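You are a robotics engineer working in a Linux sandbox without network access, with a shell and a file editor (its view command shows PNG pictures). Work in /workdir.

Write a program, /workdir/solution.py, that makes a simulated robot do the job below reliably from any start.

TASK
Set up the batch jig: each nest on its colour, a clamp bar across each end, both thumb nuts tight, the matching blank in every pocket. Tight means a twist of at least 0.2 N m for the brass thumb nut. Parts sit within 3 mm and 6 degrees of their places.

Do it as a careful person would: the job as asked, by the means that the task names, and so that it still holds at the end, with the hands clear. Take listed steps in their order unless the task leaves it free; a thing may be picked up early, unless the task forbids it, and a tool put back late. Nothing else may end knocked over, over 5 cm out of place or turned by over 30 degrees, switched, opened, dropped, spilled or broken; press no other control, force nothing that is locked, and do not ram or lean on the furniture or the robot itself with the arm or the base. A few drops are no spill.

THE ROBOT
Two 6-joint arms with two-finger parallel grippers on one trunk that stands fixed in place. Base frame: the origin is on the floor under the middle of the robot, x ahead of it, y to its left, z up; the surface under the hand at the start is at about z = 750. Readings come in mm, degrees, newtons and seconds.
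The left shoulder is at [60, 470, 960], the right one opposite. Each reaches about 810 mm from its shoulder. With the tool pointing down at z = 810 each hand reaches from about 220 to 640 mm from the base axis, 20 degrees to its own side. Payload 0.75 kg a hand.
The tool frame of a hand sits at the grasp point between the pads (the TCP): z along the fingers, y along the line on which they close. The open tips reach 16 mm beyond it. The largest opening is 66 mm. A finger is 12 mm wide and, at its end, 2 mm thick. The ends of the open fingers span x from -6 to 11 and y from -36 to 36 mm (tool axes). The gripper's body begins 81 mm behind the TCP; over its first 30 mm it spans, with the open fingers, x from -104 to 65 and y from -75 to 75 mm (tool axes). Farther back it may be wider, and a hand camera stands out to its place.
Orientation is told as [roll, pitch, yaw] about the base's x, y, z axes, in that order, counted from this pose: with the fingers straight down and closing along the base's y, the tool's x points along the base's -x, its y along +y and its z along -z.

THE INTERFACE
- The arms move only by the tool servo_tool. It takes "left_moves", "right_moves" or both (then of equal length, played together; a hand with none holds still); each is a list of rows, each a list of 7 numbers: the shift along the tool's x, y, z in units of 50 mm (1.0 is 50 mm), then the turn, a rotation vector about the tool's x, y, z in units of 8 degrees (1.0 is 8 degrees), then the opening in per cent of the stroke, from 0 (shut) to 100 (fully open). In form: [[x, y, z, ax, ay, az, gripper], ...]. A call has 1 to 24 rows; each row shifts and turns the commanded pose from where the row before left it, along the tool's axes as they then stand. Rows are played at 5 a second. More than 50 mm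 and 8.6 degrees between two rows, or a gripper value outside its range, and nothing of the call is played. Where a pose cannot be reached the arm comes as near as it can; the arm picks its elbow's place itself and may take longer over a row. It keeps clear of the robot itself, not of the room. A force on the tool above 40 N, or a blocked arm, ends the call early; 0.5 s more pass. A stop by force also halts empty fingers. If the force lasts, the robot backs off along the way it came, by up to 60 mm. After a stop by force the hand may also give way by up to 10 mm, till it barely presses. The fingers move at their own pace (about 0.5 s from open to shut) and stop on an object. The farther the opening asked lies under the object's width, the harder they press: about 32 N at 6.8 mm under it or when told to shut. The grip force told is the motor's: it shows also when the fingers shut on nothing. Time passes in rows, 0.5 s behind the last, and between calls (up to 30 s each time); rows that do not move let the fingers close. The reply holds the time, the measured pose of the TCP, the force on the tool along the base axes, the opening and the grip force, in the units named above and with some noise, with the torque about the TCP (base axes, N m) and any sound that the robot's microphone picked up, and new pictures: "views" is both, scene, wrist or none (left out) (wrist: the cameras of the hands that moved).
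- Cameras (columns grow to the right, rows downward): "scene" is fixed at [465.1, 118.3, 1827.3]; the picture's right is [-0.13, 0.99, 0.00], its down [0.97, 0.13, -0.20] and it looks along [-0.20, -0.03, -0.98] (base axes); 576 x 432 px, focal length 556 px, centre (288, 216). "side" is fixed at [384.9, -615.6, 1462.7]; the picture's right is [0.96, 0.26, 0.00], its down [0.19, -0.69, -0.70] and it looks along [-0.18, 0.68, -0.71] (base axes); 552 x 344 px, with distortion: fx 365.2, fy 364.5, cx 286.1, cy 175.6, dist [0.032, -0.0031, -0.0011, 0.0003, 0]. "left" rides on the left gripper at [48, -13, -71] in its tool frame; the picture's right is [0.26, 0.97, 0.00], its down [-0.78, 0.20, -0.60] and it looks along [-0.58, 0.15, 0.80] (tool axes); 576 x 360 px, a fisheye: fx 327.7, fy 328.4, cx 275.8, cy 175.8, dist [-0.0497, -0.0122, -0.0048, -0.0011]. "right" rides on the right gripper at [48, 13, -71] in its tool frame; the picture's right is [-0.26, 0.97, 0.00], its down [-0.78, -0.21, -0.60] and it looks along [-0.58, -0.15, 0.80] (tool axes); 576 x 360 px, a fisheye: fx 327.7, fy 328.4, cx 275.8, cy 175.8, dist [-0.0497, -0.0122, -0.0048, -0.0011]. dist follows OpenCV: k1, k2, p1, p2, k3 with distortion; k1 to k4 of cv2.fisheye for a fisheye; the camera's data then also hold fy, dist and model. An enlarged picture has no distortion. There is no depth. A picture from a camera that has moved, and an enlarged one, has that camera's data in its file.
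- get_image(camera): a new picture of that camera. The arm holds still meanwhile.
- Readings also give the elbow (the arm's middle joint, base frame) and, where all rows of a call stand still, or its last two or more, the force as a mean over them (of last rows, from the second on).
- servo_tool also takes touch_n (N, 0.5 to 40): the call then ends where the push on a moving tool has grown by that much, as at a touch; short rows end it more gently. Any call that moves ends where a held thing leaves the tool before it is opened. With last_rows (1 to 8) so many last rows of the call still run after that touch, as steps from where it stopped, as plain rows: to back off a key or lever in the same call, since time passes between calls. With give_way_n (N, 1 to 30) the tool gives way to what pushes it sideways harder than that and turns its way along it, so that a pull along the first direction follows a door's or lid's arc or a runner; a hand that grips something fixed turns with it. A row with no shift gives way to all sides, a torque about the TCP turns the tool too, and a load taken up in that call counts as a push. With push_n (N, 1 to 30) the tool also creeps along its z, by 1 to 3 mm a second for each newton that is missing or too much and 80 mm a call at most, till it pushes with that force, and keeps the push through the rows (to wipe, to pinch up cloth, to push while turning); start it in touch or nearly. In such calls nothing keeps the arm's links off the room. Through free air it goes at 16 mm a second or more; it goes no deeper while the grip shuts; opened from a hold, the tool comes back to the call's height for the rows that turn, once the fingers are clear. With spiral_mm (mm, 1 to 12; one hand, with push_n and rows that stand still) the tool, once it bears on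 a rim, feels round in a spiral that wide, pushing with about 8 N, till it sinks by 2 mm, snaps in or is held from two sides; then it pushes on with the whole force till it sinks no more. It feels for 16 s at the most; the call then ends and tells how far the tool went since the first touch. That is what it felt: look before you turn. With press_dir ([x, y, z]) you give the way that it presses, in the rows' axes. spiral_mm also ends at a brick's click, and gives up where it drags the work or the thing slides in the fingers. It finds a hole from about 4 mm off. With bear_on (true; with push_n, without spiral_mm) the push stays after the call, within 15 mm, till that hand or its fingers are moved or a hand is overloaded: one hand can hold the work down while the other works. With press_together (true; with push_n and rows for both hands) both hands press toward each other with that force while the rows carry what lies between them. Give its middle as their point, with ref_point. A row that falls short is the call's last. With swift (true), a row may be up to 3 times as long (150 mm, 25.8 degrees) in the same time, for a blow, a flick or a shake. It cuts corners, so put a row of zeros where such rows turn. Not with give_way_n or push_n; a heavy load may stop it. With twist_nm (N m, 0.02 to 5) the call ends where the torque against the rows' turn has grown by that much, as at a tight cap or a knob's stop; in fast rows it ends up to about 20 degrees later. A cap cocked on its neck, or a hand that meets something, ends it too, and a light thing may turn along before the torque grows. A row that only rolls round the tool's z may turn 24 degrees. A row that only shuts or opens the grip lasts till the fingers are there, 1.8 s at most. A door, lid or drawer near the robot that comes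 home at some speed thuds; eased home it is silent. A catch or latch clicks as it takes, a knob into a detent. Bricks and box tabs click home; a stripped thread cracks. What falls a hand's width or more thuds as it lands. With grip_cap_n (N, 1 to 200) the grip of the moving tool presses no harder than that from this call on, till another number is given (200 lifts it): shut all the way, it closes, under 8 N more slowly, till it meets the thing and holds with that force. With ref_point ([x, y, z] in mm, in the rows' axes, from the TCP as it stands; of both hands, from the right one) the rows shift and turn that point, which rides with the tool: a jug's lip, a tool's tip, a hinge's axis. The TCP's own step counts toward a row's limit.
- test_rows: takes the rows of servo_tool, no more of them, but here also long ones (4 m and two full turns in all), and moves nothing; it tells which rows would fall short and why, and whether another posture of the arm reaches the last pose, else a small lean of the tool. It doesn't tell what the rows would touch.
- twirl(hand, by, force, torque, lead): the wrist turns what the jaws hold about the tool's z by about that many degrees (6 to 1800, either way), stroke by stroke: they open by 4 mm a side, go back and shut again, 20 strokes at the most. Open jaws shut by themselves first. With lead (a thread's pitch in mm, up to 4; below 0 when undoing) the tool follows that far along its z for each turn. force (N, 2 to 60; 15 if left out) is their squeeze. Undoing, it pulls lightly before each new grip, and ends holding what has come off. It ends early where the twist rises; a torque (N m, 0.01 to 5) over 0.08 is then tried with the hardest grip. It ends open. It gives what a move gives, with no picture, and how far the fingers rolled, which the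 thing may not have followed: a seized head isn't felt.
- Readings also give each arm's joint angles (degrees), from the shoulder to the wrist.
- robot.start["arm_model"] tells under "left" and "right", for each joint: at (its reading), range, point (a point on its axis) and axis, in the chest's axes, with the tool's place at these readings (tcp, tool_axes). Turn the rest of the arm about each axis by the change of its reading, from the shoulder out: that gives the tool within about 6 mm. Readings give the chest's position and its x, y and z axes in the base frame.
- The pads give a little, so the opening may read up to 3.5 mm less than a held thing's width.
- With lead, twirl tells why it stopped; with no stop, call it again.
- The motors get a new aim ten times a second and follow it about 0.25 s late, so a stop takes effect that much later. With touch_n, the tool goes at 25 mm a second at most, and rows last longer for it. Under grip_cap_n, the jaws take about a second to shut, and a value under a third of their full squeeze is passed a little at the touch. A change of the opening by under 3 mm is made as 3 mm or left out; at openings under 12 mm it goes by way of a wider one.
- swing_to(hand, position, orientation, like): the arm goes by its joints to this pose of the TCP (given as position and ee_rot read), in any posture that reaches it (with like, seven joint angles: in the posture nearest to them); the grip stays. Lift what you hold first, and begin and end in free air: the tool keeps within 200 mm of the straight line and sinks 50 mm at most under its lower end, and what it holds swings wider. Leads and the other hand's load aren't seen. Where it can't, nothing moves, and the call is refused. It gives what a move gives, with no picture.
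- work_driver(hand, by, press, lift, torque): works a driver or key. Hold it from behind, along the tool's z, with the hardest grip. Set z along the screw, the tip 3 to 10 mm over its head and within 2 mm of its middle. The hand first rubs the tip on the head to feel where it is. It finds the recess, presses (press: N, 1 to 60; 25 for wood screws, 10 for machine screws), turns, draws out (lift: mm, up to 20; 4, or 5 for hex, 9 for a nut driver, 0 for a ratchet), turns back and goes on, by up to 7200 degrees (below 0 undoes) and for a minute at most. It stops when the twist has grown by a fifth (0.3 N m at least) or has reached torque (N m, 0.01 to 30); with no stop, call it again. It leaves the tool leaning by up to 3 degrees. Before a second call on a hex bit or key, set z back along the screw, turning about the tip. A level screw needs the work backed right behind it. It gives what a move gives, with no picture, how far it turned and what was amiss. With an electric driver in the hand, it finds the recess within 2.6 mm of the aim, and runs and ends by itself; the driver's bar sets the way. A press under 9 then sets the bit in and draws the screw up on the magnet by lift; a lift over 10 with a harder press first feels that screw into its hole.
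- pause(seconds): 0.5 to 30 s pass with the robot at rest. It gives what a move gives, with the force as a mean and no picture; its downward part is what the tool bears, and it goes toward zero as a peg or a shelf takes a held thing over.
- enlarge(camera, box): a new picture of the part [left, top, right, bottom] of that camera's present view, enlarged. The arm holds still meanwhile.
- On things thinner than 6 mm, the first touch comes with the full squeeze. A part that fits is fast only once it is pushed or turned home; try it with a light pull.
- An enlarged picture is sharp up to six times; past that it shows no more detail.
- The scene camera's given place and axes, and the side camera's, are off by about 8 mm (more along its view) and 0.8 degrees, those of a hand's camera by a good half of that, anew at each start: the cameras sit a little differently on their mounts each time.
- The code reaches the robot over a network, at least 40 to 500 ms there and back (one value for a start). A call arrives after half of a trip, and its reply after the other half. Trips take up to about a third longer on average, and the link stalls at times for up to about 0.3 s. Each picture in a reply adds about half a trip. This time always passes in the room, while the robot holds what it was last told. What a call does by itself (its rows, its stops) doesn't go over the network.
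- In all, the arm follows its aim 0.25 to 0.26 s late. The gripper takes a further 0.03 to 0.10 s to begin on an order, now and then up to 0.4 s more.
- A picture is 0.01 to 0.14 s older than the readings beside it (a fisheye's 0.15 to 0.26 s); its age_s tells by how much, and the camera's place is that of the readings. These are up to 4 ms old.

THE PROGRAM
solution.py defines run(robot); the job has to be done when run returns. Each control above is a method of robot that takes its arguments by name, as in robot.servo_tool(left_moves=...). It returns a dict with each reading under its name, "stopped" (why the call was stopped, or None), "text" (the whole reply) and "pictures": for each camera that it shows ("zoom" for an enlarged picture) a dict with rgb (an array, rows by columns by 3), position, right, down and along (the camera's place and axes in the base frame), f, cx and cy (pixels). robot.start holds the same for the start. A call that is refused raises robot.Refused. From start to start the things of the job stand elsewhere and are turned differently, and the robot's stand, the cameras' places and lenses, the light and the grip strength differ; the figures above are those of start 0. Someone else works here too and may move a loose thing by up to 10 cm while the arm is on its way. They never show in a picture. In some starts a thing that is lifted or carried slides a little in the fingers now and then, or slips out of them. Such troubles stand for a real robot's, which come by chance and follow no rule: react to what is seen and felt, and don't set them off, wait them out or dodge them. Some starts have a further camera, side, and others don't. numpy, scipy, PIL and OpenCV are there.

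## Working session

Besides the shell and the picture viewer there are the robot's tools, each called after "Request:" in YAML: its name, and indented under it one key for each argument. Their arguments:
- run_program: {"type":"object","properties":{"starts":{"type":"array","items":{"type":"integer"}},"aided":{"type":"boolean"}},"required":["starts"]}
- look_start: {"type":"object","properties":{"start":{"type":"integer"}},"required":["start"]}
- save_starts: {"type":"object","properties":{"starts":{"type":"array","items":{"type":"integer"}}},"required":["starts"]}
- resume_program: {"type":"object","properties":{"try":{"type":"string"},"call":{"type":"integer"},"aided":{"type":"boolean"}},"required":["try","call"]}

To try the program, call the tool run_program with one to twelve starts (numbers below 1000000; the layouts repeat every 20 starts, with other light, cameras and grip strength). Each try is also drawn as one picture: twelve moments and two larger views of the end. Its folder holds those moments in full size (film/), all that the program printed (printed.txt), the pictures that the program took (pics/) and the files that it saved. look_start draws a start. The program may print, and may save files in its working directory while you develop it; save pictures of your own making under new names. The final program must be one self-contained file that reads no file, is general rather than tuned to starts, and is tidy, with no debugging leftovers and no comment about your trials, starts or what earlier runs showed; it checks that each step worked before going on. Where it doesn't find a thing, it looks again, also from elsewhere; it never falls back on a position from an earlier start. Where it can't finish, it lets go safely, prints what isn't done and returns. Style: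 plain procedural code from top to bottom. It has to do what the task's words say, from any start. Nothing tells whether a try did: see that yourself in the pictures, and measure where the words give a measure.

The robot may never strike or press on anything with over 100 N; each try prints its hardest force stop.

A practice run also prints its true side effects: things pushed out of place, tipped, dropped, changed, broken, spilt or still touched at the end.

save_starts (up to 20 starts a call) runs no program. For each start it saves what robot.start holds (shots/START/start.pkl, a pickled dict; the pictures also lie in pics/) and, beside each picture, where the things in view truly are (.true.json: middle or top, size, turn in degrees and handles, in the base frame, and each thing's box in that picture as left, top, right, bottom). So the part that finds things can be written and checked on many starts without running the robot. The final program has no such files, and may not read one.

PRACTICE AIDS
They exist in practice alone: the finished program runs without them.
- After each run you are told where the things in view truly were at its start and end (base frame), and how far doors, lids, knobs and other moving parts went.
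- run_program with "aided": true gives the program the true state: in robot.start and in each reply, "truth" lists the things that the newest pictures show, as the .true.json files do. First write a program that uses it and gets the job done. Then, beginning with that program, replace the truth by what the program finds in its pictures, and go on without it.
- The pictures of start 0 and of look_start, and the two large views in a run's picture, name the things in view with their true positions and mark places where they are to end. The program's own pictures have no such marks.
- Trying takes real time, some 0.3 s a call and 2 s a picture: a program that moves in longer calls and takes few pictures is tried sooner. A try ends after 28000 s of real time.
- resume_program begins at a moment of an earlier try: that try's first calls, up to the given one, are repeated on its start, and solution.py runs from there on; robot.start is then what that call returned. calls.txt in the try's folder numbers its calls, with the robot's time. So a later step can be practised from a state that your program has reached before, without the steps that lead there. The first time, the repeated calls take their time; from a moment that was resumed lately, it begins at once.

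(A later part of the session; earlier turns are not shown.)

```bash
cd /workdir; cat src/h_handle.py src/i_seat.py src/j_job.py
```

```text
# ---------------------------------------------------------------- taking and putting down

def locate(world, arm, part):
    """Find a loose part under the hand; tells whether it still lies where it was thought to."""
    view, old = past_hand(arm, hand_view(arm)), part.pose
    if part.astray:
        found = [judge(view, part.name, shift(x, y) @ old, [3] * 6, assembly(world), 6)
                 for x, y in itertools.product((-4, 0, 4), repeat=2)]
    else:
        others = [p for p in world.parts if p is not part and not p.seat]
        rock = 0.5 if KINDS[part.name].symmetry == 180 else 0.15
        found = [judge(view, part.name, f.pose, (3, 3, 1, rock, rock, 3))
                 for f in sightings(view, part.name, old[:2, 3] - 20, old[:2, 3] + 20, 3, others)]
    best = max(found, key=lambda f: f.score, default=None)
    if not best or best.score < (0.42 if part.astray else 0.5):
        raise Trouble('the %s is not where it was' % part.name)
    part.pose = nearest_alike(part.name, best.pose, old)
    return apart(part.pose, old) < 8 and abs(heading(inv(old) @ part.pose)) < 8


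def grips(arm, name):
    return -3 < arm.gap - KINDS[name].width < 4.5


def pick(world, part, stance):
    """Lift a part; gives False, with the hand empty, if it has been moved."""
    arm, opening = stance.arm, KINDS[part.name].width + SPARE
    park_arms(world, but=arm)
    set_gap(arm, opening)
    part.pose = stance.pose
    travel(world, arm, raised(arm, stance.joints, HOVER))
    if not locate(world, arm, part):
        return False
    tool = part.pose @ stance.take
    depth = outline_points(bodies(part.name, part.pose))[:, 2].max() - apply(tool, hand_points(0))[:, 2].min()
    approach(arm, shift(z=min(depth + 4, 30)) @ tool, 1.3)
    if lower(arm, tool) > 3:
        raise Trouble('something is in the way of the fingers at the %s' % part.name)
    world.handled.add(part.name)
    set_gap(arm, 0)
    if not grips(arm, part.name):
        set_gap(arm, opening)
        raise Trouble('the fingers missed the %s' % part.name)
    miss = (inv(tool) @ tool_pose(arm))[:3, 3] * [1, 0, 1]
    arm.held, arm.origin = part, stance
    arm.hold = arm.taken = shift(*-miss) @ inv(stance.grip)
    rise(arm, HOVER)
    return True


def measure_hold(world, arm, view):
    """How the part sits in the fingers, unless something on the jig hides it. It has slid or swung
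    between the pads only if that explains the picture clearly better than the way it was taken."""
    name, tool = arm.held.name, view.pose @ inv(arm.mount)
    if not grips(arm, name):
        raise Trouble('the %s has slipped' % name)
    if hidden(view, outline_points(bodies(name, tool @ arm.hold)), assembly(world)).mean() > 0.2:
        return

    def attempt(hold, play):
        return fit(view, bodies(name, tool @ hold), tool @ hold, play, fingers(tool, arm.gap))

    best = attempt(arm.taken, (1, 0.4, 1.5, 0.5, 0.5, 0.5))
    if best.share < 0.8:
        slides = [attempt(shift(PAD + x, 0, 14 + z) @ turn('y', a) @ shift(-PAD, 0, -14) @ arm.taken,
                          (2, 0.5, 2, 0.7, 3, 0.7))
                  for x, z, a in itertools.product((-3, 3), (-3, 1, 5), (-7, 0, 7))]
        gains = [min(1, f.count / (best.count + 1)) * (f.share - 0.3) - (best.share - 0.3) for f in slides]
        if max(gains) > 0.15:
            best = slides[np.argmax(gains)]
            arm.taken = inv(tool) @ best.pose
    if best.share < 0.4:
        raise Trouble('the %s does not show in the fingers' % name)
    arm.hold = inv(tool) @ best.pose


def let_go(arm, spare):
    """Open, and leave the part where it is."""
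    part = arm.held
    part.pose, arm.held = tool_pose(arm) @ arm.hold, None
    set_gap(arm, arm.gap + 1 + spare)
    rise(arm, HOVER)


def put_down(world, stance):
    """Set the held part on a bare place; the table straightens one that has swung in the fingers."""
    arm, part, tool = stance.arm, stance.arm.held, stance.pose @ stance.grip
    travel(world, arm, raised(arm, stance.joints, HOVER))
    approach(arm, shift(z=12) @ tool, 3)
    for z in (3, -2, -5):
        if lower(arm, shift(z=z) @ tool) > 1.5:
            break
    if tool_pose(arm)[2, 3] > tool[2, 3] + 11:
        raise Trouble('something lies where the %s was to go' % part.name)
    let_go(arm, SPARE - 4)
    part.astray = tilt(stance.pose) > 45
    part.pose = stance.pose if part.astray else level(part.pose, TABLE)


def set_aside(world, arm):
    """Get rid of the held part, so that it can be taken anew; failing a better spot, where it was."""
    name, key = arm.held.name, arm.origin.key
    options = (stances(world, name, spot, KINDS[name].width + SPARE, [arm.held], key[1:2]).get(key)
               for rest in KINDS[name].rests for spot in free_spots(world, arm.held, 40, rest))
    park_arms(world, but=arm)
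    put_down(world, next(filter(None, options), arm.origin))


# ---------------------------------------------------------------- seating

def sight_jig(world, view):
    seen = find_jig(world, view, 0)
    if seen.share < 0.6:
        seen = max(seen, find_jig(world, view, 20), key=lambda f: f.share)
    if seen.share < 0.45:
        raise Trouble('the jig is not where it was')
    move_jig(world, seen.pose)


def seat_pose(world, view, seat):
    """Where the seat is by this picture. A pocket goes with its nest, which has some play."""
    sight_jig(world, view)
    pose = world.jig.pose @ seat.pose
    if seat.name not in BLANKS:
        return pose
    nest = next(s for s in world.seats if 'nest' in s.name and abs(s.pose[1, 3] - seat.pose[1, 3]) < 1)
    drawn = world.jig.pose @ nest.pose
    seen = fit(view, bodies(nest.name, drawn), drawn, (0.6, 0.6, 0.3, 0.1, 0.1, 0.4), assembly(world, nest.part), 2)
    return seen.pose @ inv(drawn) @ pose


def aim(world, arm, seat, like):
    """The tool's pose that has the held part in its seat, by a new picture."""
    view = hand_view(arm)
    measure_hold(world, arm, view)
    return nearest_alike(seat.name, seat_pose(world, past_hand(arm, view), seat), like) @ inv(arm.hold)


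def sideways(arm, tool):
    """How far the held part's corners are from lying straight over their places."""
    corners = KINDS[arm.held.name].solids[0].corners
    foot = corners[corners[:, 2] <= corners[:, 2].min()]
    return norm((apply(tool_pose(arm) @ arm.hold, foot) - apply(tool @ arm.hold, foot))[:, :2], axis=1).max()


def line_up(world, arm, seat, like, nudge):
    """Bring the held part to just over its way in; gives the tool's pose in the seat."""
    tolerance = 0.7 if seat.name in BLANKS else 1.0
    tool = aim(world, arm, seat, like) @ nudge
    for attempt in range(4):
        approach(arm, shift(z=seat.entry + (6 if seat.name == 'nut' else 4.5)) @ tool, 1.5 * tolerance)
        tool = aim(world, arm, seat, like) @ nudge
        if sideways(arm, tool) < tolerance * (1 + 0.3 * attempt):
            break
    return tool


def look_in_seat(world, arm, seat, part):
    view = past_hand(arm, hand_view(arm))
    seen = seat_sighting(view, seat, seat_pose(world, view, seat), assembly(world, part))
    if seen.score < 0.4 or not seen.seat:
        raise Trouble('the %s does not sit in its place' % part.name)
    return seen.lie


def feel_for_pocket(arm, tool):
    """Rub a blank that has caught on the rim round till it sinks; gives the tool's new goal."""
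    play_rows(arm, [[0.0] * 7] * 3, push_n=4, spiral_mm=3, press_dir=(-tool_pose(arm)[2, :3]).tolist())
    return shift(*(tool_pose(arm) - tool)[:2, 3]) @ tool


def slide_home(arm, seat, tool, rest):
    """Lower the part step by step; tells whether it got down without catching."""
    steps = np.arange(seat.entry - 4, rest, -4 if seat.name in BLANKS else -8)
    return all(lower(arm, shift(z=z) @ tool) < 2.7 for z in steps) and lower(arm, shift(z=rest - 1.5) @ tool) < 5.2


def twist_home(arm):
    """A seal sits tight in its pocket: press it down while it is turned to and fro."""
    up = tool_pose(arm)[2, :3]
    rows = [[0, 0, 0, *(way * up / 2).tolist(), 0] for way in (1, 1, -1, -1, -1, -1, 1, 1) * 2]
    play_rows(arm, rows, push_n=14, press_dir=(-up).tolist(), ref_point=middle('seal', arm.hold).tolist())


def push_in(arm, seat, tool):
    """Bring a blank to the bottom of its pocket; tells whether it got there."""
    if not slide_home(arm, seat, tool, 0) and lower(arm, shift(z=2) @ tool) > 4.5:
        tool = feel_for_pocket(arm, tool)
    if seat.name == 'seal' and tool_pose(arm)[2, 3] < tool[2, 3] + 8.5:
        twist_home(arm)
    return lower(arm, shift(z=-1.5) @ shift(*(tool_pose(arm) - tool)[:2, 3]) @ tool) < 5.2


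def insert(world, stance, seat):
    """Put the held part in its seat; a nut is started on the tip of its stud."""
    arm, part, rest = stance.arm, stance.arm.held, release_height(world, seat)
    travel(world, arm, raised(arm, stance.joints, HOVER + seat.entry - rest - 6))
    for x, y in ((0, 0), (0, 0), (0.6, 0.3), (-0.6, -0.3)):
        tool = line_up(world, arm, seat, stance.pose, shift(x, y))
        if part.name == 'nut':
            if lower(arm, shift(z=rest - 3) @ tool) < 1:
                lower(arm, shift(z=rest - 6) @ tool)
            swing(arm, rolled(arm, arm.aim, min(arm.aim[5] * arm.side + 45, 170)))
            break
        if push_in(arm, seat, tool) if part.name in BLANKS else slide_home(arm, seat, tool, rest):
            break
        rise(arm, seat.entry + 8 + tool[2, 3] - tool_pose(arm)[2, 3])
    else:
        raise Trouble('the %s does not go into its place' % part.name)
    let_go(arm, 6)
    look_in_seat(world, arm, seat, part)
    take_seat(world, part, seat)


# ---------------------------------------------------------------- tightening

PITCH = 1.25
TIGHT = 0.3    # N m as read, which includes the friction of the wrist


def rolled(arm, q, roll):
    """The posture with the last joint at this angle, counted in the sense that tightens."""
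    return np.r_[q[:5], roll * arm.side]


def free_rolls(world, stance, nut):
    """The longest stretch through which the hand can roll on the nut."""
    arm, heights = stance.arm, height_map(world, 3, [nut])
    points, runs = hand_points(KINDS['nut'].width + SPARE), [[]]
    for roll in range(-160, 161, 10):
        tool = shift(z=-7) @ tool_pose(arm, rolled(arm, stance.joints, roll))
        if abs(tool[2, 1]) < 0.2 and headroom(heights, apply(tool, points)) > 0:
            runs[-1].append(roll)
        else:
            runs.append([])
    run = max(runs, key=len)
    if len(run) < 4:
        raise Trouble('there is no room to turn the nut')
    return run[0], run[-1]


def take_nut(arm, goal, roll):
    """Open, roll back, come onto the nut again if the hand has strayed, and shut."""
    set_gap(arm, KINDS['nut'].width + SPARE)
    swing(arm, rolled(arm, arm.joints + arm.sag, roll))
    if norm((tool_pose(arm) - tool_pose(arm, goal))[:3, 3] * [1, 1, 0.7]) > 1.8:
        approach(arm, tool_pose(arm, rolled(arm, goal, roll)))
        swing(arm, arm.joints + arm.sag)
    set_gap(arm, 0)
    if not grips(arm, 'nut'):
        raise Trouble('the fingers missed the nut on its stud')


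def twist(arm):
    return -arm.moment @ tool_pose(arm)[:3, 2]


def wrench(arm):
    """Turn on in small steps, till the twist is well over TIGHT or the pads slip; gives the hardest."""
    start, twists = arm.aim, [0.0]
    while len(twists) < 12 and sum(t > TIGHT for t in twists) < 4 and max(twists) < 1.5 * TIGHT and grips(arm, 'nut'):
        swing(arm, rolled(arm, start, start[5] * arm.side + 3.5 * len(twists)))
        twists.append(twist(arm))
    return max(twists)


def tighten(world, seat):
    """Run the nut down stroke by stroke, then twist it tight. A hand that has to lean to reach
    the nut rubs on it as it rolls, so more twist is needed to tell that the nut is down."""
    nut = seat.part
    options = stances(world, 'nut', nut.pose, KINDS['nut'].width + SPARE, [nut], range(-21, 22, 3))
    if not options:
        raise Trouble('no hand reaches the nut on its stud')
    stance = min(options.values(), key=lambda option: option.cost + abs(option.key[1]) / 4)
    arm, (first, last) = stance.arm, free_rolls(world, stance, nut)
    park_arms(world, but=arm)
    set_gap(arm, KINDS['nut'].width + SPARE)
    travel(world, arm, raised(arm, stance.joints, HOVER))
    height = np.clip(look_in_seat(world, arm, seat, nut)[2, 3], 0, seat.entry)
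    home = nearest_alike('nut', world.jig.pose @ seat.pose, stance.pose) @ stance.grip
    count, snug = int(np.ceil((last - first) / 13.4)), 0.15 + abs(stance.key[1]) / 150
    turned, twists = 0.0, [0.0]
    while twists[-1] < TIGHT and sum(t > 0.8 * TIGHT for t in twists) < 3:
        if turned > 10 * 360 or len(twists) > 12:
            raise Trouble('the nut does not get tight')
        goal = posture(arm, shift(z=max(height - PITCH * turned / 360, 0)) @ home, stance.joints)
        if twists[-1] < 0.15:
            take_nut(arm, goal, first)
            stopped = play_rows(arm, [[0, 0, 0, 0, 0, (last - first) / count / 8, 0]] * count, twist_nm=snug)
            turned += arm.joints[5] * arm.side - first
            if not stopped and twist(arm) < snug + 0.05:
                continue
        take_nut(arm, goal, (first + last) / 2 - 15)
        twists.append(wrench(arm))
    set_gap(arm, KINDS['nut'].width + SPARE)
    rise(arm, HOVER)
    travel(world, arm, raised(arm, stance.joints, HOVER))
    if look_in_seat(world, arm, seat, nut)[2, 3] > 4.7:
        raise Trouble('the nut binds before it is down on the bar')
    nut.pose, seat.done = world.jig.pose @ seat.pose, True


# ---------------------------------------------------------------- the job

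def work(world):
    """Fill the seats in their order."""
    while not all(seat.done for seat in world.seats):
        waiting = [seat for seat in world.seats if not seat.done]
        waiting = [seat for seat in waiting if seat.stage == waiting[0].stage]
        loose_nuts = [seat for seat in waiting if seat.part]
        if loose_nuts:
            tighten(world, loose_nuts[0])
            continue
        step = plan(world, waiting)
        world.moves += 1
        if world.moves > 70:
            raise Trouble('the parts do not get to their places')
        if not pick(world, step.part, step.move.start):
            continue
        if step.seat:
            insert(world, step.move.end, step.seat)
        else:
            put_down(world, step.move.end)


def inspect(world):
    """Look the filled jig over from above; a blank that does not show has to be found again."""
    spot = world.jig.pose[:3, 3]
    arm = min(world.arms, key=lambda arm: norm(shoulder(arm.side) - spot))
    doubted = [seat for seat in world.seats if seat.name in BLANKS]
    park_arms(world, but=arm)
    set_gap(arm, 70)
    for q in viewing_postures(world, arm, spot, 3):
        travel(world, arm, q, 45)
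        view = past_hand(arm, hand_view(arm))
        sight_jig(world, view)
        seen = [seat_sighting(view, seat, seat.part.pose, assembly(world, seat.part)) for seat in doubted]
        doubted = [seat for seat, f in zip(doubted, seen) if f.score < 0.4 or not f.seat]
        if not doubted:
            return
    for seat in doubted:
        seat.part.seat, seat.part, seat.done = None, None, False
    raise Trouble('the %s has left its pocket' % doubted[0].name)


def clear_hands(world):
    """Lift the hands away from whatever they were at, and note what has slipped from them."""
    for arm in world.arms:
        command(arm, world.robot.pause, seconds=0.5)
        low = tool_pose(arm)[2, 3] < TABLE + 90
        if arm.held and not grips(arm, arm.held.name):
            arm.held.pose, arm.held = tool_pose(arm) @ arm.hold, None
        elif low and not arm.held and arm.gap < 30:
            set_gap(arm, arm.gap + 8)
        if low:
            rise(arm, HOVER)


def empty_hands(world):
    for arm in world.arms:
        if arm.held:
            set_aside(world, arm)


def tidy_up(world, *steps):
    for step in steps:
        try:
            step(world)
        except Trouble as reason:
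            print('While tidying up:', reason)


def finish(world):
    """Work through the job. After a setback the hands are freed and the table is looked over
    again, with more doubt and other choices each time that it comes at the same step."""
    setbacks = []
    while setbacks.count(sum(seat.done for seat in world.seats)) < 6 and len(setbacks) < 20:
        try:
            tidy_up(world, clear_hands, empty_hands, clear_hands)
            survey(world)
            empty_hands(world)
            work(world)
            inspect(world)
            break
        except Trouble as reason:
            print('Looking again:', reason)
            setbacks.append(sum(seat.done for seat in world.seats))
            world.doubt = min(0.3 * setbacks.count(setbacks[-1]), 1.5)
    tidy_up(world, clear_hands, empty_hands, park_arms)
    undone = [seat.name for seat in world.seats if not seat.done]
    print('Not done: ' + ', '.join(undone) if undone else 'The jig is set up.')


def run(robot):
    world = Record(robot=robot, arms=[make_arm(robot, 'left', -1), make_arm(robot, 'right', 1)],
                   jig=None, parts=[], seats=make_seats(), bounds=None, handled=set(), moves=0, doubt=0,
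                   dice=np.random.default_rng(0))
    finish(world)
```

```bash
cd /workdir; cat tools/wrap.py tools/ed.py; cat dev_solution.py; cat dev/e19.py; cat resume.txt; ls runs | tail -30
```

```text
"""Development wrapper: runs jig.py with logging."""
import sys, os, pickle, time, traceback, types, copy, json
import numpy as np, cv2
np.set_printoptions(precision=2, suppress=True, linewidth=200)
SRC = open('/workdir/jig.py').read()
J = types.ModuleType('jig'); sys.modules['jig'] = J
exec(compile(SRC, 'jig.py', 'exec'), J.__dict__)
NAMES={'jig plate':'jig','red nest':'red nest','green nest':'green nest','blue nest':'blue nest','clamp bar':'bar','brass thumb nut':'nut','brass seal':'seal','copper hexagon':'hexagon','aluminium cube':'cube'}
S = types.SimpleNamespace(n=0, last=None, world=None, truth=[], depth=0, calls=[], quiet=0, fits=[])
OUT = open('log.txt', 'w')
def log(*a, show=False):
    t = '%4d %6.1f %s%s' % (S.n, S.last.get('clock', 0), '  ' * S.depth, ' '.join(str(x) for x in a))
    OUT.write(t + '\n'); OUT.flush()
    if show: print(t)
class Proxy:
    def __init__(s, robot): s._r = robot; s.start = robot.start; s.Refused = robot.Refused
    def __getattr__(s, name):
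        f = getattr(s._r, name)
        def call(**k):
            t0 = time.time()
            try: r = f(**k)
            except s.Refused as e:
                log('REFUSED', name, {a: np.round(b, 1).tolist() if isinstance(b, list) else b for a, b in k.items()}, str(e)[:200]); raise
            S.n += 1; S.last = dict(S.last, **r); r['real'] = time.time() - t0
            if r.get('pictures') and 'truth' in r: S.truth = r['truth']
            S.calls.append((S.n, name, k, {a: b for a, b in r.items() if a != 'pictures'}))
            if r.get('stopped'): log('STOPPED', name, r['stopped'][:160])
            for line in r.get('text', '').split('\n'):
                if 'sound' in line.lower() or 'heard' in line.lower(): log('SOUND', line[:200])
            return r
        return call
def snapshot(world):
    robots = world.robot; world.robot = None
    for a in world.arms: a.robot = None
    data = pickle.dumps(world)
    world.robot = robots
    for a in world.arms: a.robot = robots
    return data
def true_near(name, pose):
    c = [t for t in S.truth if NAMES.get(t['name']) == name]
    if not c: return ''
    t = min(c, key=lambda t: np.hypot(*(np.array(t['centre'][:2]) - pose[:2, 3])))
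    return 'true %s z%s yaw %s tilt %s' % (t['centre'][:2], t['foot_top_z'][0], t['yaw'], t['tilt'])
def P(pose): return '%s h%.1f t%.1f' % (pose[:3, 3].round(1), J.heading(pose), J.tilt(pose))
def hook(name, before=None, after=None):
    if not hasattr(J, name): return
    f = getattr(J, name)
    def g(*a, **k):
        n0, t0 = S.n, time.process_time()
        if before:
            m = before(*a, **k)
            if m: log(name, m)
        S.depth += 1
        try: r = f(*a, **k)
        except J.Trouble as e:
            if not getattr(e, 'told', 0): e.told = 1; log('TROUBLE in', name, ':', e)
            raise
        finally: S.depth -= 1
        if after:
            m = after(r, *a, **k)
            if m: log(name, '->', m, '(%d calls %.1fs)' % (S.n - n0, time.process_time() - t0) if S.n - n0 > 8 or time.process_time() - t0 > 1.5 else '')
        return r
    setattr(J, name, g)
os.makedirs('views', exist_ok=True); os.makedirs('ck', exist_ok=True)
def save_view(r, arm=None, *a, **k):
    if S.world is None: return
    if isinstance(arm, Proxy): arm = None
    pic = S.last['pictures']; pic = dict(pic[list(pic)[0]] if len(pic) == 1 or not hasattr(arm, 'name') else pic[arm.name])
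    if not hasattr(arm, 'name'): pic = dict(rgb=np.clip(r.rgb, 0, 255).astype(np.uint8), scene=dict(vars(r), rgb=None, clear=None))
    pic['rgb'] = cv2.imencode('.png', pic['rgb'])[1]
    pickle.dump(dict(pic=pic, arm=getattr(arm, 'name', None), world=snapshot(S.world), truth=S.truth, pose=r.pose), open('views/%04d.pkl' % S.n, 'wb'))
def checkpoint(world, *a, **k):
    S.world = world
    open('ck/%04d.pkl' % S.n, 'wb').write(snapshot(world))
    return ' '
def lean_of(st): return '%s%s q %s' % (st.key, ' cant' if abs(st.take - st.grip).max() > .01 else '', st.joints.round())
def install():
    hook('hand_view', after=save_view); hook('scene_view', after=save_view)
    hook('survey', checkpoint, lambda r, w: 'jig %s %s\n' % (P(w.jig.pose), true_near('jig', w.jig.pose)) + '\n'.join('      %s %s' % (p.name, P(p.pose)) for p in w.parts if not p.seat))
    hook('calibrate', after=lambda r, w, a: '%s off %s base %s mount %s' % (a.name, a.offsets, a.base, J.to_six(np.linalg.inv(a.drawn_mount) @ a.mount)))
    hook('adjust_arm', after=lambda r, *a: str(r))
    hook('look_closer', after=lambda r, w, s, *a: '%s %s' % (s, ['%s %.2f %s' % (f.name, f.score, f.pose[:2, 3].round()) for f in r if f.score > .5]))
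    hook('plan', checkpoint, lambda r, *a: '%s %s cost %.2f | %s' % (r.part.name, 'SEAT %s' % r.seat.pose[:2, 3] if r.seat else 'STAGE %s' % P(r.move.end.pose), r.cost, lean_of(r.move.end)))
    hook('pick', lambda w, p, st: '%s %s %s' % (p.name, P(st.pose), lean_of(st)), lambda r, w, p, st: '%s gap %.1f' % (r, st.arm.gap))
    hook('locate', after=lambda r, w, a, p, *x: '%s %s %s' % (r, P(p.pose), true_near(p.name, p.pose)))
    hook('approach', after=lambda r, a, pose, *x, **k: 'miss %s' % J.to_six(np.linalg.inv(pose) @ J.tool_pose(a)))
    def lo(a, pose): S.xy = J.tool_pose(a)[:2, 3]
    hook('lower', lo, lambda r, a, pose: 'short %.2f drift %s F %s' % (r, J.tool_pose(a)[:2, 3] - S.xy, S.last[a.name + '_wrist_force']))
    def mh(w, a, v, *x): S.hold = a.hold; S.taken = a.taken; S.fits = []
    hook('measure_hold', mh, lambda r, w, a, v, *x: 'change %s share %s gap %.1f %s' % (J.to_six(np.linalg.inv(S.hold) @ a.hold), ('%.2f' % S.fits[0] if S.fits else 'HIDDEN') + (' SLID %.2f' % max(S.fits) if S.taken is not a.taken else ''), a.gap, true_near(a.held.name, J.tool_pose(a) @ a.hold)))
    J.print = lambda *a: log('PRINT', *a)
    f0 = J.fit
    def fit(*a, **k):
        S.fit = f0(*a, **k); S.fits.append(S.fit.share); return S.fit
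    J.fit = fit
    hook('find_jig', after=lambda r, w, v, reach, *x: 'reach %s share %.2f n %d moved %s' % (reach, r.share, r.count, J.to_six(np.linalg.inv(w.jig.pose) @ r.pose)) if all(a.calibrated for a in w.arms) else '')
    hook('sideways', after=lambda r, a, tool: '%.2f %s' % (r, J.to_six(np.linalg.inv(tool @ a.hold) @ J.tool_pose(a) @ a.hold)))
    hook('seat_sighting', after=lambda r, v, seat, pose, *x: '%s score %.2f share %.2f lie %s %s %s' % (seat.name, r.score, r.share, J.to_six(r.lie), 'IN' if r.seat else 'OUT', true_near(seat.name, pose)))
    hook('insert', lambda *a: ' ', lambda r, *a: 'done'); hook('put_down', lambda *a: ' ', lambda r, *a: 'done')
    hook('tighten', checkpoint, lambda r, *a: 'done'); hook('inspect', checkpoint); hook('set_aside', lambda *a: ' ')
    hook('free_rolls', after=lambda r, w, st, n: '%s %s' % (r, lean_of(st)))
    def st(a): return 'q5 %.0f M %.2f at %s gap %.1f F %s' % (a.joints[5], -a.moment @ J.tool_pose(a)[:3, 2], J.tool_pose(a)[:3, 3].round(1), a.gap, S.last[a.name + '_wrist_force'])
    hook('take_nut', after=lambda r, a, goal, roll: st(a) + ' off %s' % (J.tool_pose(a) - J.tool_pose(a, goal))[:3, 3])
    hook('play_rows', after=lambda r, a, rows, **k: st(a) + ' ' + str(k) + ' ' + S.last['text'][:0] if k else '')
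    hook('feel_for_pocket', after=lambda r, a, tool: 'moved %s' % (r - tool)[:3, 3])
    hook('twist_home', after=lambda r, a: S.last['text'][:160].replace('\n', ' '))
    hook('push_in', after=lambda r, a, seat, tool: '%s z %.1f' % (r, J.tool_pose(a)[2, 3] - tool[2, 3]))
    hook('glide', after=lambda r, a, way: '%d rows, off %s gap %.1f' % (len(way), (a.joints - way[-1]).round(1), a.gap))
    def tv(w, a, q, *x): S.glided = S.n; S.q0 = a.joints; S.ng = sum(c[1] == 'servo_tool' for c in S.calls)
    hook('travel', tv, lambda r, w, a, q, *x: 'NO GLIDE %s %s -> %s' % (a.held.name, S.q0.round(), q.round()) if a.held and S.ng == sum(c[1] == 'servo_tool' for c in S.calls) else '')
    hook('wrench', after=lambda r, a: '%.2f' % r)
    hook('swing', after=lambda r, a, q: st(a) if sys._getframe(2).f_code.co_name in ('wrench', 'insert') else '')
def run(robot):
    open('jig_copy.txt', 'w').write(SRC)
    S.last = robot.start; S.truth = robot.start.get('truth', []); install(); t0 = time.time(); p = Proxy(robot)
    try:
        if robot.start['clock'] > 1:
            path = open('/workdir/resume.txt').read().strip(); S.n = int(os.path.basename(path)[:4])
            w = pickle.load(open(path, 'rb')); w.robot = p; S.world = w
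            for a in w.arms: a.robot = p
            keep = J.tidy_up, J.survey
            def once(world): J.tidy_up, J.survey = keep
            if w.jig: J.tidy_up, J.survey = (lambda *a: None), once
            J.finish(w)
        else: J.run(p)
    except Exception:
        log(traceback.format_exc()[-1500:]); print('CRASH', traceback.format_exc()[-150:])
    finally:
        w = S.world
        log('END done %s/16 real %.0fs cpu %.0fs' % (sum(s.done for s in w.seats) if w else 0, time.time() - t0, time.process_time()), show=True)
        pickle.dump(S.calls, open('calls.pkl', 'wb'))
def sub(f,a,b,n=1):
    f='/workdir/src/'+f if '/' not in f else f
    s=open(f).read(); assert s.count(a)>=1,(f,a)
    if n==1: assert s.count(a)==1,(f,a,s.count(a))
    open(f,'w').write(s.replace(a,b))
def between(f,a,b,new):
    """replace from the line starting with a up to (not including) b"""
    f='/workdir/src/'+f if '/' not in f else f
    s=open(f).read(); i=s.index(a); j=s.index(b,i+1) if b else len(s)
    open(f,'w').write(s[:i]+new+s[j:])
import sys
sys.path.insert(0, '/workdir/tools')
from wrap import run
import sys; sys.path.insert(0,'/workdir/tools')
import wrap; from wrap import J, log, S, true_near
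import numpy as np
from jig import *
def tz(arm):
    arm.robot.get_image(camera=arm.name); return true_near('seal',tool_pose(arm)@arm.hold)
th=J.twist_home
def twist_home(arm):
    log('BEFORE',tz(arm),tool_pose(arm)[:3,3]); th(arm); log('AFTER',tz(arm),tool_pose(arm)[:3,3])
J.twist_home=twist_home
def work0(world,w=J.work):
    for s in world.seats:
        if s.name not in('red nest','seal'): s.done=True
    w(world)
J.work=work0; J.inspect=lambda w:None
run=wrap.run
/workdir/runs/023_start7/ck/0163.pkl
029_start17
029_start18
029_start19
029_start5
030_start13
030_start18
031_start13
031_start18
031_start2
031_start5
032_start11
032_start12
032_start14
032_start16
032_start17
032_start5
033_start203
033_start208
034_start300
034_start301
034_start302
034_start304
034_start305
034_start306
034_start307
034_start309
034_start310
034_start313
034_start315
034_start319
```

```bash
cd /workdir; cat tools/seg.sh; grep -n "TROUBLE\|PRINT\|STOPPED\|SOUND\|END" runs/034_start*/log.txt | cut -c1-220 | head -120
```

```text
#!/bin/bash
# seg.sh run from to
awk -v a=$2 -v b=$3 '$1+0>=a && $1+0<=b && $1 ~ /^[0-9]+$/' /workdir/runs/$1/log.txt | cut -c1-${4:-220}
runs/034_start300/log.txt:210: 335  502.1     STOPPED servo_tool stopped in row 16 (left hand): the torque grew by the amount asked; the commanded pose is now the measured one
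runs/034_start300/log.txt:278: 445  707.2     STOPPED servo_tool stopped in row 17 (left hand): the torque grew by the amount asked; the commanded pose is now the measured one
runs/034_start300/log.txt:323: 504  774.9     TROUBLE in locate : the cube is not where it was
runs/034_start300/log.txt:324: 504  774.9 PRINT Looking again: the cube is not where it was
runs/034_start300/log.txt:613: 915 1308.6 PRINT The jig is set up.
runs/034_start300/log.txt:614: 915 1308.6 END done 16/16 real 2557s cpu 60s
runs/034_start301/log.txt:229: 366  503.1     STOPPED servo_tool stopped in row 18 (left hand): the torque grew by the amount asked; the commanded pose is now the measured one
runs/034_start301/log.txt:295: 476  683.8     STOPPED servo_tool stopped in row 18 (left hand): the torque grew by the amount asked; the commanded pose is now the measured one
runs/034_start301/log.txt:504: 773 1020.6         STOPPED servo_tool stopped in row 3 (right hand): it sank and bears again, or is held from two sides; the commanded pose is now the measured one
runs/034_start301/log.txt:590: 886 1160.6 PRINT The jig is set up.
runs/034_start301/log.txt:591: 886 1160.6 END done 16/16 real 2219s cpu 49s
runs/034_start302/log.txt:168: 281  351.9       STOPPED swing_to stopped (left hand): the held thing left the tool; the commanded pose is now the measured one
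runs/034_start302/log.txt:169: 281  351.9       TROUBLE in swing : the left arm was stopped (left hand): the held thing left the tool; the commanded pose is now the measured one
runs/034_start302/log.txt:170: 281  351.9 PRINT Looking again: the left arm was stopped (left hand): the held thing left the tool; the commanded pose is now the measured one
runs/034_start302/log.txt:253: 402  562.2     STOPPED servo_tool stopped in row 19 (left hand): the torque grew by the amount asked; the commanded pose is now the measured one
runs/034_start302/log.txt:324: 524  762.5     STOPPED servo_tool stopped in row 17 (left hand): the torque grew by the amount asked; the commanded pose is now the measured one
runs/034_start302/log.txt:571: 901 1229.9       STOPPED swing_to stopped (left hand): the held thing left the tool; the commanded pose is now the measured one
runs/034_start302/log.txt:572: 901 1229.9       TROUBLE in swing : the left arm was stopped (left hand): the held thing left the tool; the commanded pose is now the measured one
runs/034_start302/log.txt:573: 901 1229.9 PRINT Looking again: the left arm was stopped (left hand): the held thing left the tool; the commanded pose is now the measured one
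runs/034_start302/log.txt:594: 943 1280.2     TROUBLE in locate : the cube is not where it was
runs/034_start302/log.txt:595: 943 1280.2 PRINT Looking again: the cube is not where it was
runs/034_start302/log.txt:667:1037 1395.2 PRINT The jig is set up.
runs/034_start302/log.txt:668:1037 1395.2 END done 16/16 real 2662s cpu 71s
runs/034_start304/log.txt:75: 198  254.8         STOPPED servo_tool stopped in row 1 (left hand): the held thing left the tool; the commanded pose is now the measured one
runs/034_start304/log.txt:76: 198  254.8       TROUBLE in glide : the left arm was stopped in row 1 (left hand): the held thing left the tool; the commanded pose is now the measured one
runs/034_start304/log.txt:77: 198  254.8 PRINT Looking again: the left arm was stopped in row 1 (left hand): the held thing left the tool; the commanded pose is now the measured one
runs/034_start304/log.txt:146: 288  350.5     TROUBLE in locate : the bar is not where it was
runs/034_start304/log.txt:147: 288  350.5 PRINT Looking again: the bar is not where it was
runs/034_start304/log.txt:205: 372  446.1   TROUBLE in insert : the bar does not sit in its place
runs/034_start304/log.txt:206: 372  446.1 PRINT Looking again: the bar does not sit in its place
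runs/034_start304/log.txt:235: 408  489.7         STOPPED servo_tool stopped in row 1 (right hand): the held thing left the tool; the commanded pose is now the measured one
runs/034_start304/log.txt:236: 408  489.7       TROUBLE in glide : the right arm was stopped in row 1 (right hand): the held thing left the tool; the commanded pose is now the measured one
runs/034_start304/log.txt:237: 408  489.7 PRINT Looking again: the right arm was stopped in row 1 (right hand): the held thing left the tool; the commanded pose is now the measured one
runs/034_start304/log.txt:312: 519  674.7     STOPPED servo_tool stopped in row 18 (left hand): the torque grew by the amount asked; the commanded pose is now the measured one
runs/034_start304/log.txt:376: 619  837.0     STOPPED servo_tool stopped in row 18 (left hand): the torque grew by the amount asked; the commanded pose is now the measured one
runs/034_start304/log.txt:436: 706  936.7         STOPPED servo_tool stopped in row 3 (left hand): it sank and bears again, or is held from two sides; the commanded pose is now the measured one
runs/034_start304/log.txt:634: 988 1251.2         STOPPED servo_tool stopped in row 3 (left hand): it sank and bears again, or is held from two sides; the commanded pose is now the measured one
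runs/034_start304/log.txt:690:1058 1330.4 PRINT The jig is set up.
runs/034_start304/log.txt:691:1058 1330.4 END done 16/16 real 2574s cpu 85s
runs/034_start305/log.txt:163: 284  322.0     STOPPED swing_to stopped (left hand): the held thing left the tool; the commanded pose is now the measured one
runs/034_start305/log.txt:164: 284  322.0     TROUBLE in swing : the left arm was stopped (left hand): the held thing left the tool; the commanded pose is now the measured one
runs/034_start305/log.txt:165: 284  322.0 PRINT Looking again: the left arm was stopped (left hand): the held thing left the tool; the commanded pose is now the measured one
runs/034_start305/log.txt:294: 525  617.2     STOPPED servo_tool stopped in row 7 (right hand): the torque grew by the amount asked; the commanded pose is now the measured one
runs/034_start305/log.txt:368: 654  804.0     STOPPED servo_tool stopped in row 18 (left hand): the torque grew by the amount asked; the commanded pose is now the measured one
runs/034_start305/log.txt:436: 746  900.0         STOPPED servo_tool stopped in row 3 (right hand): it sank and bears again, or is held from two sides; the commanded pose is now the measured one
runs/034_start305/log.txt:727:1175 1342.7         STOPPED servo_tool stopped in row 3 (right hand): it sank and bears again, or is held from two sides; the commanded pose is now the measured one
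runs/034_start305/log.txt:748:1192 1365.6 PRINT The jig is set up.
runs/034_start305/log.txt:749:1192 1365.6 END done 16/16 real 3060s cpu 69s
runs/034_start306/log.txt:153: 237  264.8   TROUBLE in plan : no bar can be found and brought to its place
runs/034_start306/log.txt:154: 237  264.8 PRINT Looking again: no bar can be found and brought to its place
runs/034_start306/log.txt:268: 422  521.2     STOPPED servo_tool stopped in row 13 (left hand): the torque grew by the amount asked; the commanded pose is now the measured one
runs/034_start306/log.txt:322: 513  680.9     STOPPED servo_tool stopped in row 17 (left hand): the torque grew by the amount asked; the commanded pose is now the measured one
runs/034_start306/log.txt:465: 723  905.3   TROUBLE in pick : something is in the way of the fingers at the cube
runs/034_start306/log.txt:466: 723  905.3 PRINT Looking again: something is in the way of the fingers at the cube
runs/034_start306/log.txt:524: 810 1000.0         STOPPED servo_tool stopped in row 3 (right hand): it sank and bears again, or is held from two sides; the commanded pose is now the measured one
runs/034_start306/log.txt:623: 951 1154.1     TROUBLE in locate : the hexagon is not where it was
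runs/034_start306/log.txt:624: 951 1154.1 PRINT Looking again: the hexagon is not where it was
runs/034_start306/log.txt:673:1037 1241.7     TROUBLE in locate : the hexagon is not where it was
runs/034_start306/log.txt:674:1037 1241.7 PRINT Looking again: the hexagon is not where it was
runs/034_start306/log.txt:712:1091 1300.5 PRINT The jig is set up.
runs/034_start306/log.txt:713:1091 1300.5 END done 16/16 real 2597s cpu 77s
runs/034_start307/log.txt:9:  67   99.3     TROUBLE in calibrate : the right hand camera does not find the jig
runs/034_start307/log.txt:10:  67   99.3 PRINT Looking again: the right hand camera does not find the jig
runs/034_start307/log.txt:193: 338  441.8       STOPPED swing_to stopped (right hand): the force on the tool passed its limit at 40 N (the readings are from after the stop); the commanded pose is now the measured one
runs/034_start307/log.txt:194: 338  441.8       TROUBLE in swing : the right arm was stopped (right hand): the force on the tool passed its limit at 40 N (the readings are from after the stop); the commanded pose is now 
runs/034_start307/log.txt:195: 338  441.8 PRINT Looking again: the right arm was stopped (right hand): the force on the tool passed its limit at 40 N (the readings are from after the stop); the commanded pose is now the 
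runs/034_start307/log.txt:256: 435  617.0     STOPPED servo_tool stopped in row 18 (left hand): the torque grew by the amount asked; the commanded pose is now the measured one
runs/034_start307/log.txt:314: 533  788.0     STOPPED servo_tool stopped in row 16 (right hand): the torque grew by the amount asked; the commanded pose is now the measured one
runs/034_start307/log.txt:598: 942 1276.4 PRINT The jig is set up.
runs/034_start307/log.txt:599: 942 1276.4 END done 16/16 real 2556s cpu 66s
runs/034_start309/log.txt:234: 374  426.5   TROUBLE in insert : the nut does not sit in its place
runs/034_start309/log.txt:235: 374  426.5 PRINT Looking again: the nut does not sit in its place
runs/034_start309/log.txt:274: 482  582.1     TROUBLE in locate : the nut is not where it was
runs/034_start309/log.txt:275: 482  582.1 PRINT Looking again: the nut is not where it was
runs/034_start309/log.txt:352: 654  843.1     STOPPED servo_tool stopped in row 17 (left hand): the torque grew by the amount asked; the commanded pose is now the measured one
runs/034_start309/log.txt:369: 679  870.1     TROUBLE in locate : the nut is not where it was
runs/034_start309/log.txt:370: 679  870.1 PRINT Looking again: the nut is not where it was
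runs/034_start309/log.txt:407: 776  993.3     TROUBLE in locate : the nut is not where it was
runs/034_start309/log.txt:408: 776  993.3 PRINT Looking again: the nut is not where it was
runs/034_start309/log.txt:485: 945 1214.9     TROUBLE in locate : the hexagon is not where it was
runs/034_start309/log.txt:486: 945 1214.9 PRINT Looking again: the hexagon is not where it was
runs/034_start309/log.txt:524:1046 1343.2     TROUBLE in locate : the nut is not where it was
runs/034_start309/log.txt:525:1046 1343.2 PRINT Looking again: the nut is not where it was
runs/034_start309/log.txt:562:1144 1471.9     TROUBLE in locate : the nut is not where it was
runs/034_start309/log.txt:563:1144 1471.9 PRINT Looking again: the nut is not where it was
runs/034_start309/log.txt:627:1305 1691.6     TROUBLE in locate : the nut is not where it was
runs/034_start309/log.txt:628:1305 1691.6 PRINT Looking again: the nut is not where it was
runs/034_start309/log.txt:629:1310 1698.5 PRINT Not done: nut, seal, seal, seal, hexagon, hexagon, hexagon, cube, cube, cube
runs/034_start309/log.txt:630:1310 1698.5 END done 6/16 real 2524s cpu 261s
runs/034_start310/log.txt:104: 178  232.9     TROUBLE in locate : the bar is not where it was
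runs/034_start310/log.txt:105: 178  232.9 PRINT Looking again: the bar is not where it was
runs/034_start310/log.txt:219: 350  506.8     STOPPED servo_tool stopped in row 17 (left hand): the torque grew by the amount asked; the commanded pose is now the measured one
runs/034_start310/log.txt:277: 440  671.3     STOPPED servo_tool stopped in row 19 (right hand): the torque grew by the amount asked; the commanded pose is now the measured one
runs/034_start310/log.txt:464: 686  984.2         STOPPED servo_tool stopped in row 3 (right hand): it sank and bears again, or is held from two sides; the commanded pose is now the measured one
runs/034_start310/log.txt:572: 841 1178.8         STOPPED servo_tool stopped in row 3 (right hand): it sank and bears again, or is held from two sides; the commanded pose is now the measured one
runs/034_start310/log.txt:593: 858 1205.2 PRINT The jig is set up.
runs/034_start310/log.txt:594: 858 1205.2 END done 16/16 real 2573s cpu 53s
runs/034_start313/log.txt:204: 358  547.9     STOPPED servo_tool stopped in row 16 (left hand): the torque grew by the amount asked; the commanded pose is now the measured one
runs/034_start313/log.txt:273: 476  760.2     STOPPED servo_tool stopped in row 18 (left hand): the torque grew by the amount asked; the commanded pose is now the measured one
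runs/034_start313/log.txt:363: 607  928.8         STOPPED servo_tool stopped in row 3 (left hand): it sank and bears again, or is held from two sides; the commanded pose is now the measured one
runs/034_start313/log.txt:390: 641  980.7         STOPPED servo_tool stopped in row 3 (left hand): it sank and bears again, or is held from two sides; the commanded pose is now the measured one
runs/034_start313/log.txt:538: 856 1266.9   TROUBLE in insert : the cube does not sit in its place
runs/034_start313/log.txt:539: 856 1266.9 PRINT Looking again: the cube does not sit in its place
runs/034_start313/log.txt:575: 925 1372.7         STOPPED servo_tool stopped in row 3 (right hand): it sank and bears again, or is held from two sides; the commanded pose is now the measured one
runs/034_start313/log.txt:596: 942 1400.4 PRINT The jig is set up.
runs/034_start313/log.txt:597: 942 1400.4 END done 16/16 real 2652s cpu 52s
runs/034_start315/log.txt:83: 149  191.4         STOPPED servo_tool stopped in row 6 (left hand): the held thing left the tool; the commanded pose is now the measured one
runs/034_start315/log.txt:84: 149  191.4       TROUBLE in glide : the left arm was stopped in row 6 (left hand): the held thing left the tool; the commanded pose is now the measured one
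runs/034_start315/log.txt:85: 149  191.4 PRINT Looking again: the left arm was stopped in row 6 (left hand): the held thing left the tool; the commanded pose is now the measured one
runs/034_start315/log.txt:247: 391  532.1     STOPPED servo_tool stopped in row 17 (left hand): the torque grew by the amount asked; the commanded pose is now the measured one
runs/034_start315/log.txt:316: 508  727.5     STOPPED servo_tool stopped in row 18 (left hand): the torque grew by the amount asked; the commanded pose is now the measured one
runs/034_start315/log.txt:498: 788 1057.0         STOPPED servo_tool stopped in row 3 (left hand): it sank and bears again, or is held from two sides; the commanded pose is now the measured one
runs/034_start315/log.txt:595: 935 1230.7     STOPPED swing_to stopped (left hand): the held thing left the tool; the commanded pose is now the measured one
runs/034_start315/log.txt:596: 935 1230.7     TROUBLE in swing : the left arm was stopped (left hand): the held thing left the tool; the commanded pose is now the measured one
runs/034_start315/log.txt:597: 935 1230.7 PRINT Looking again: the left arm was stopped (left hand): the held thing left the tool; the commanded pose is now the measured one
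runs/034_start315/log.txt:637: 995 1305.4 PRINT The jig is set up.
runs/034_start315/log.txt:638: 995 1305.4 END done 16/16 real 2530s cpu 64s
runs/034_start319/log.txt:98: 177  206.6   TROUBLE in pick : the fingers missed the blue nest
runs/034_start319/log.txt:99: 177  206.6 PRINT Looking again: the fingers missed the blue nest
runs/034_start319/log.txt:253: 419  528.5     STOPPED servo_tool stopped in row 18 (left hand): the torque grew by the amount asked; the commanded pose is now the measured one
```

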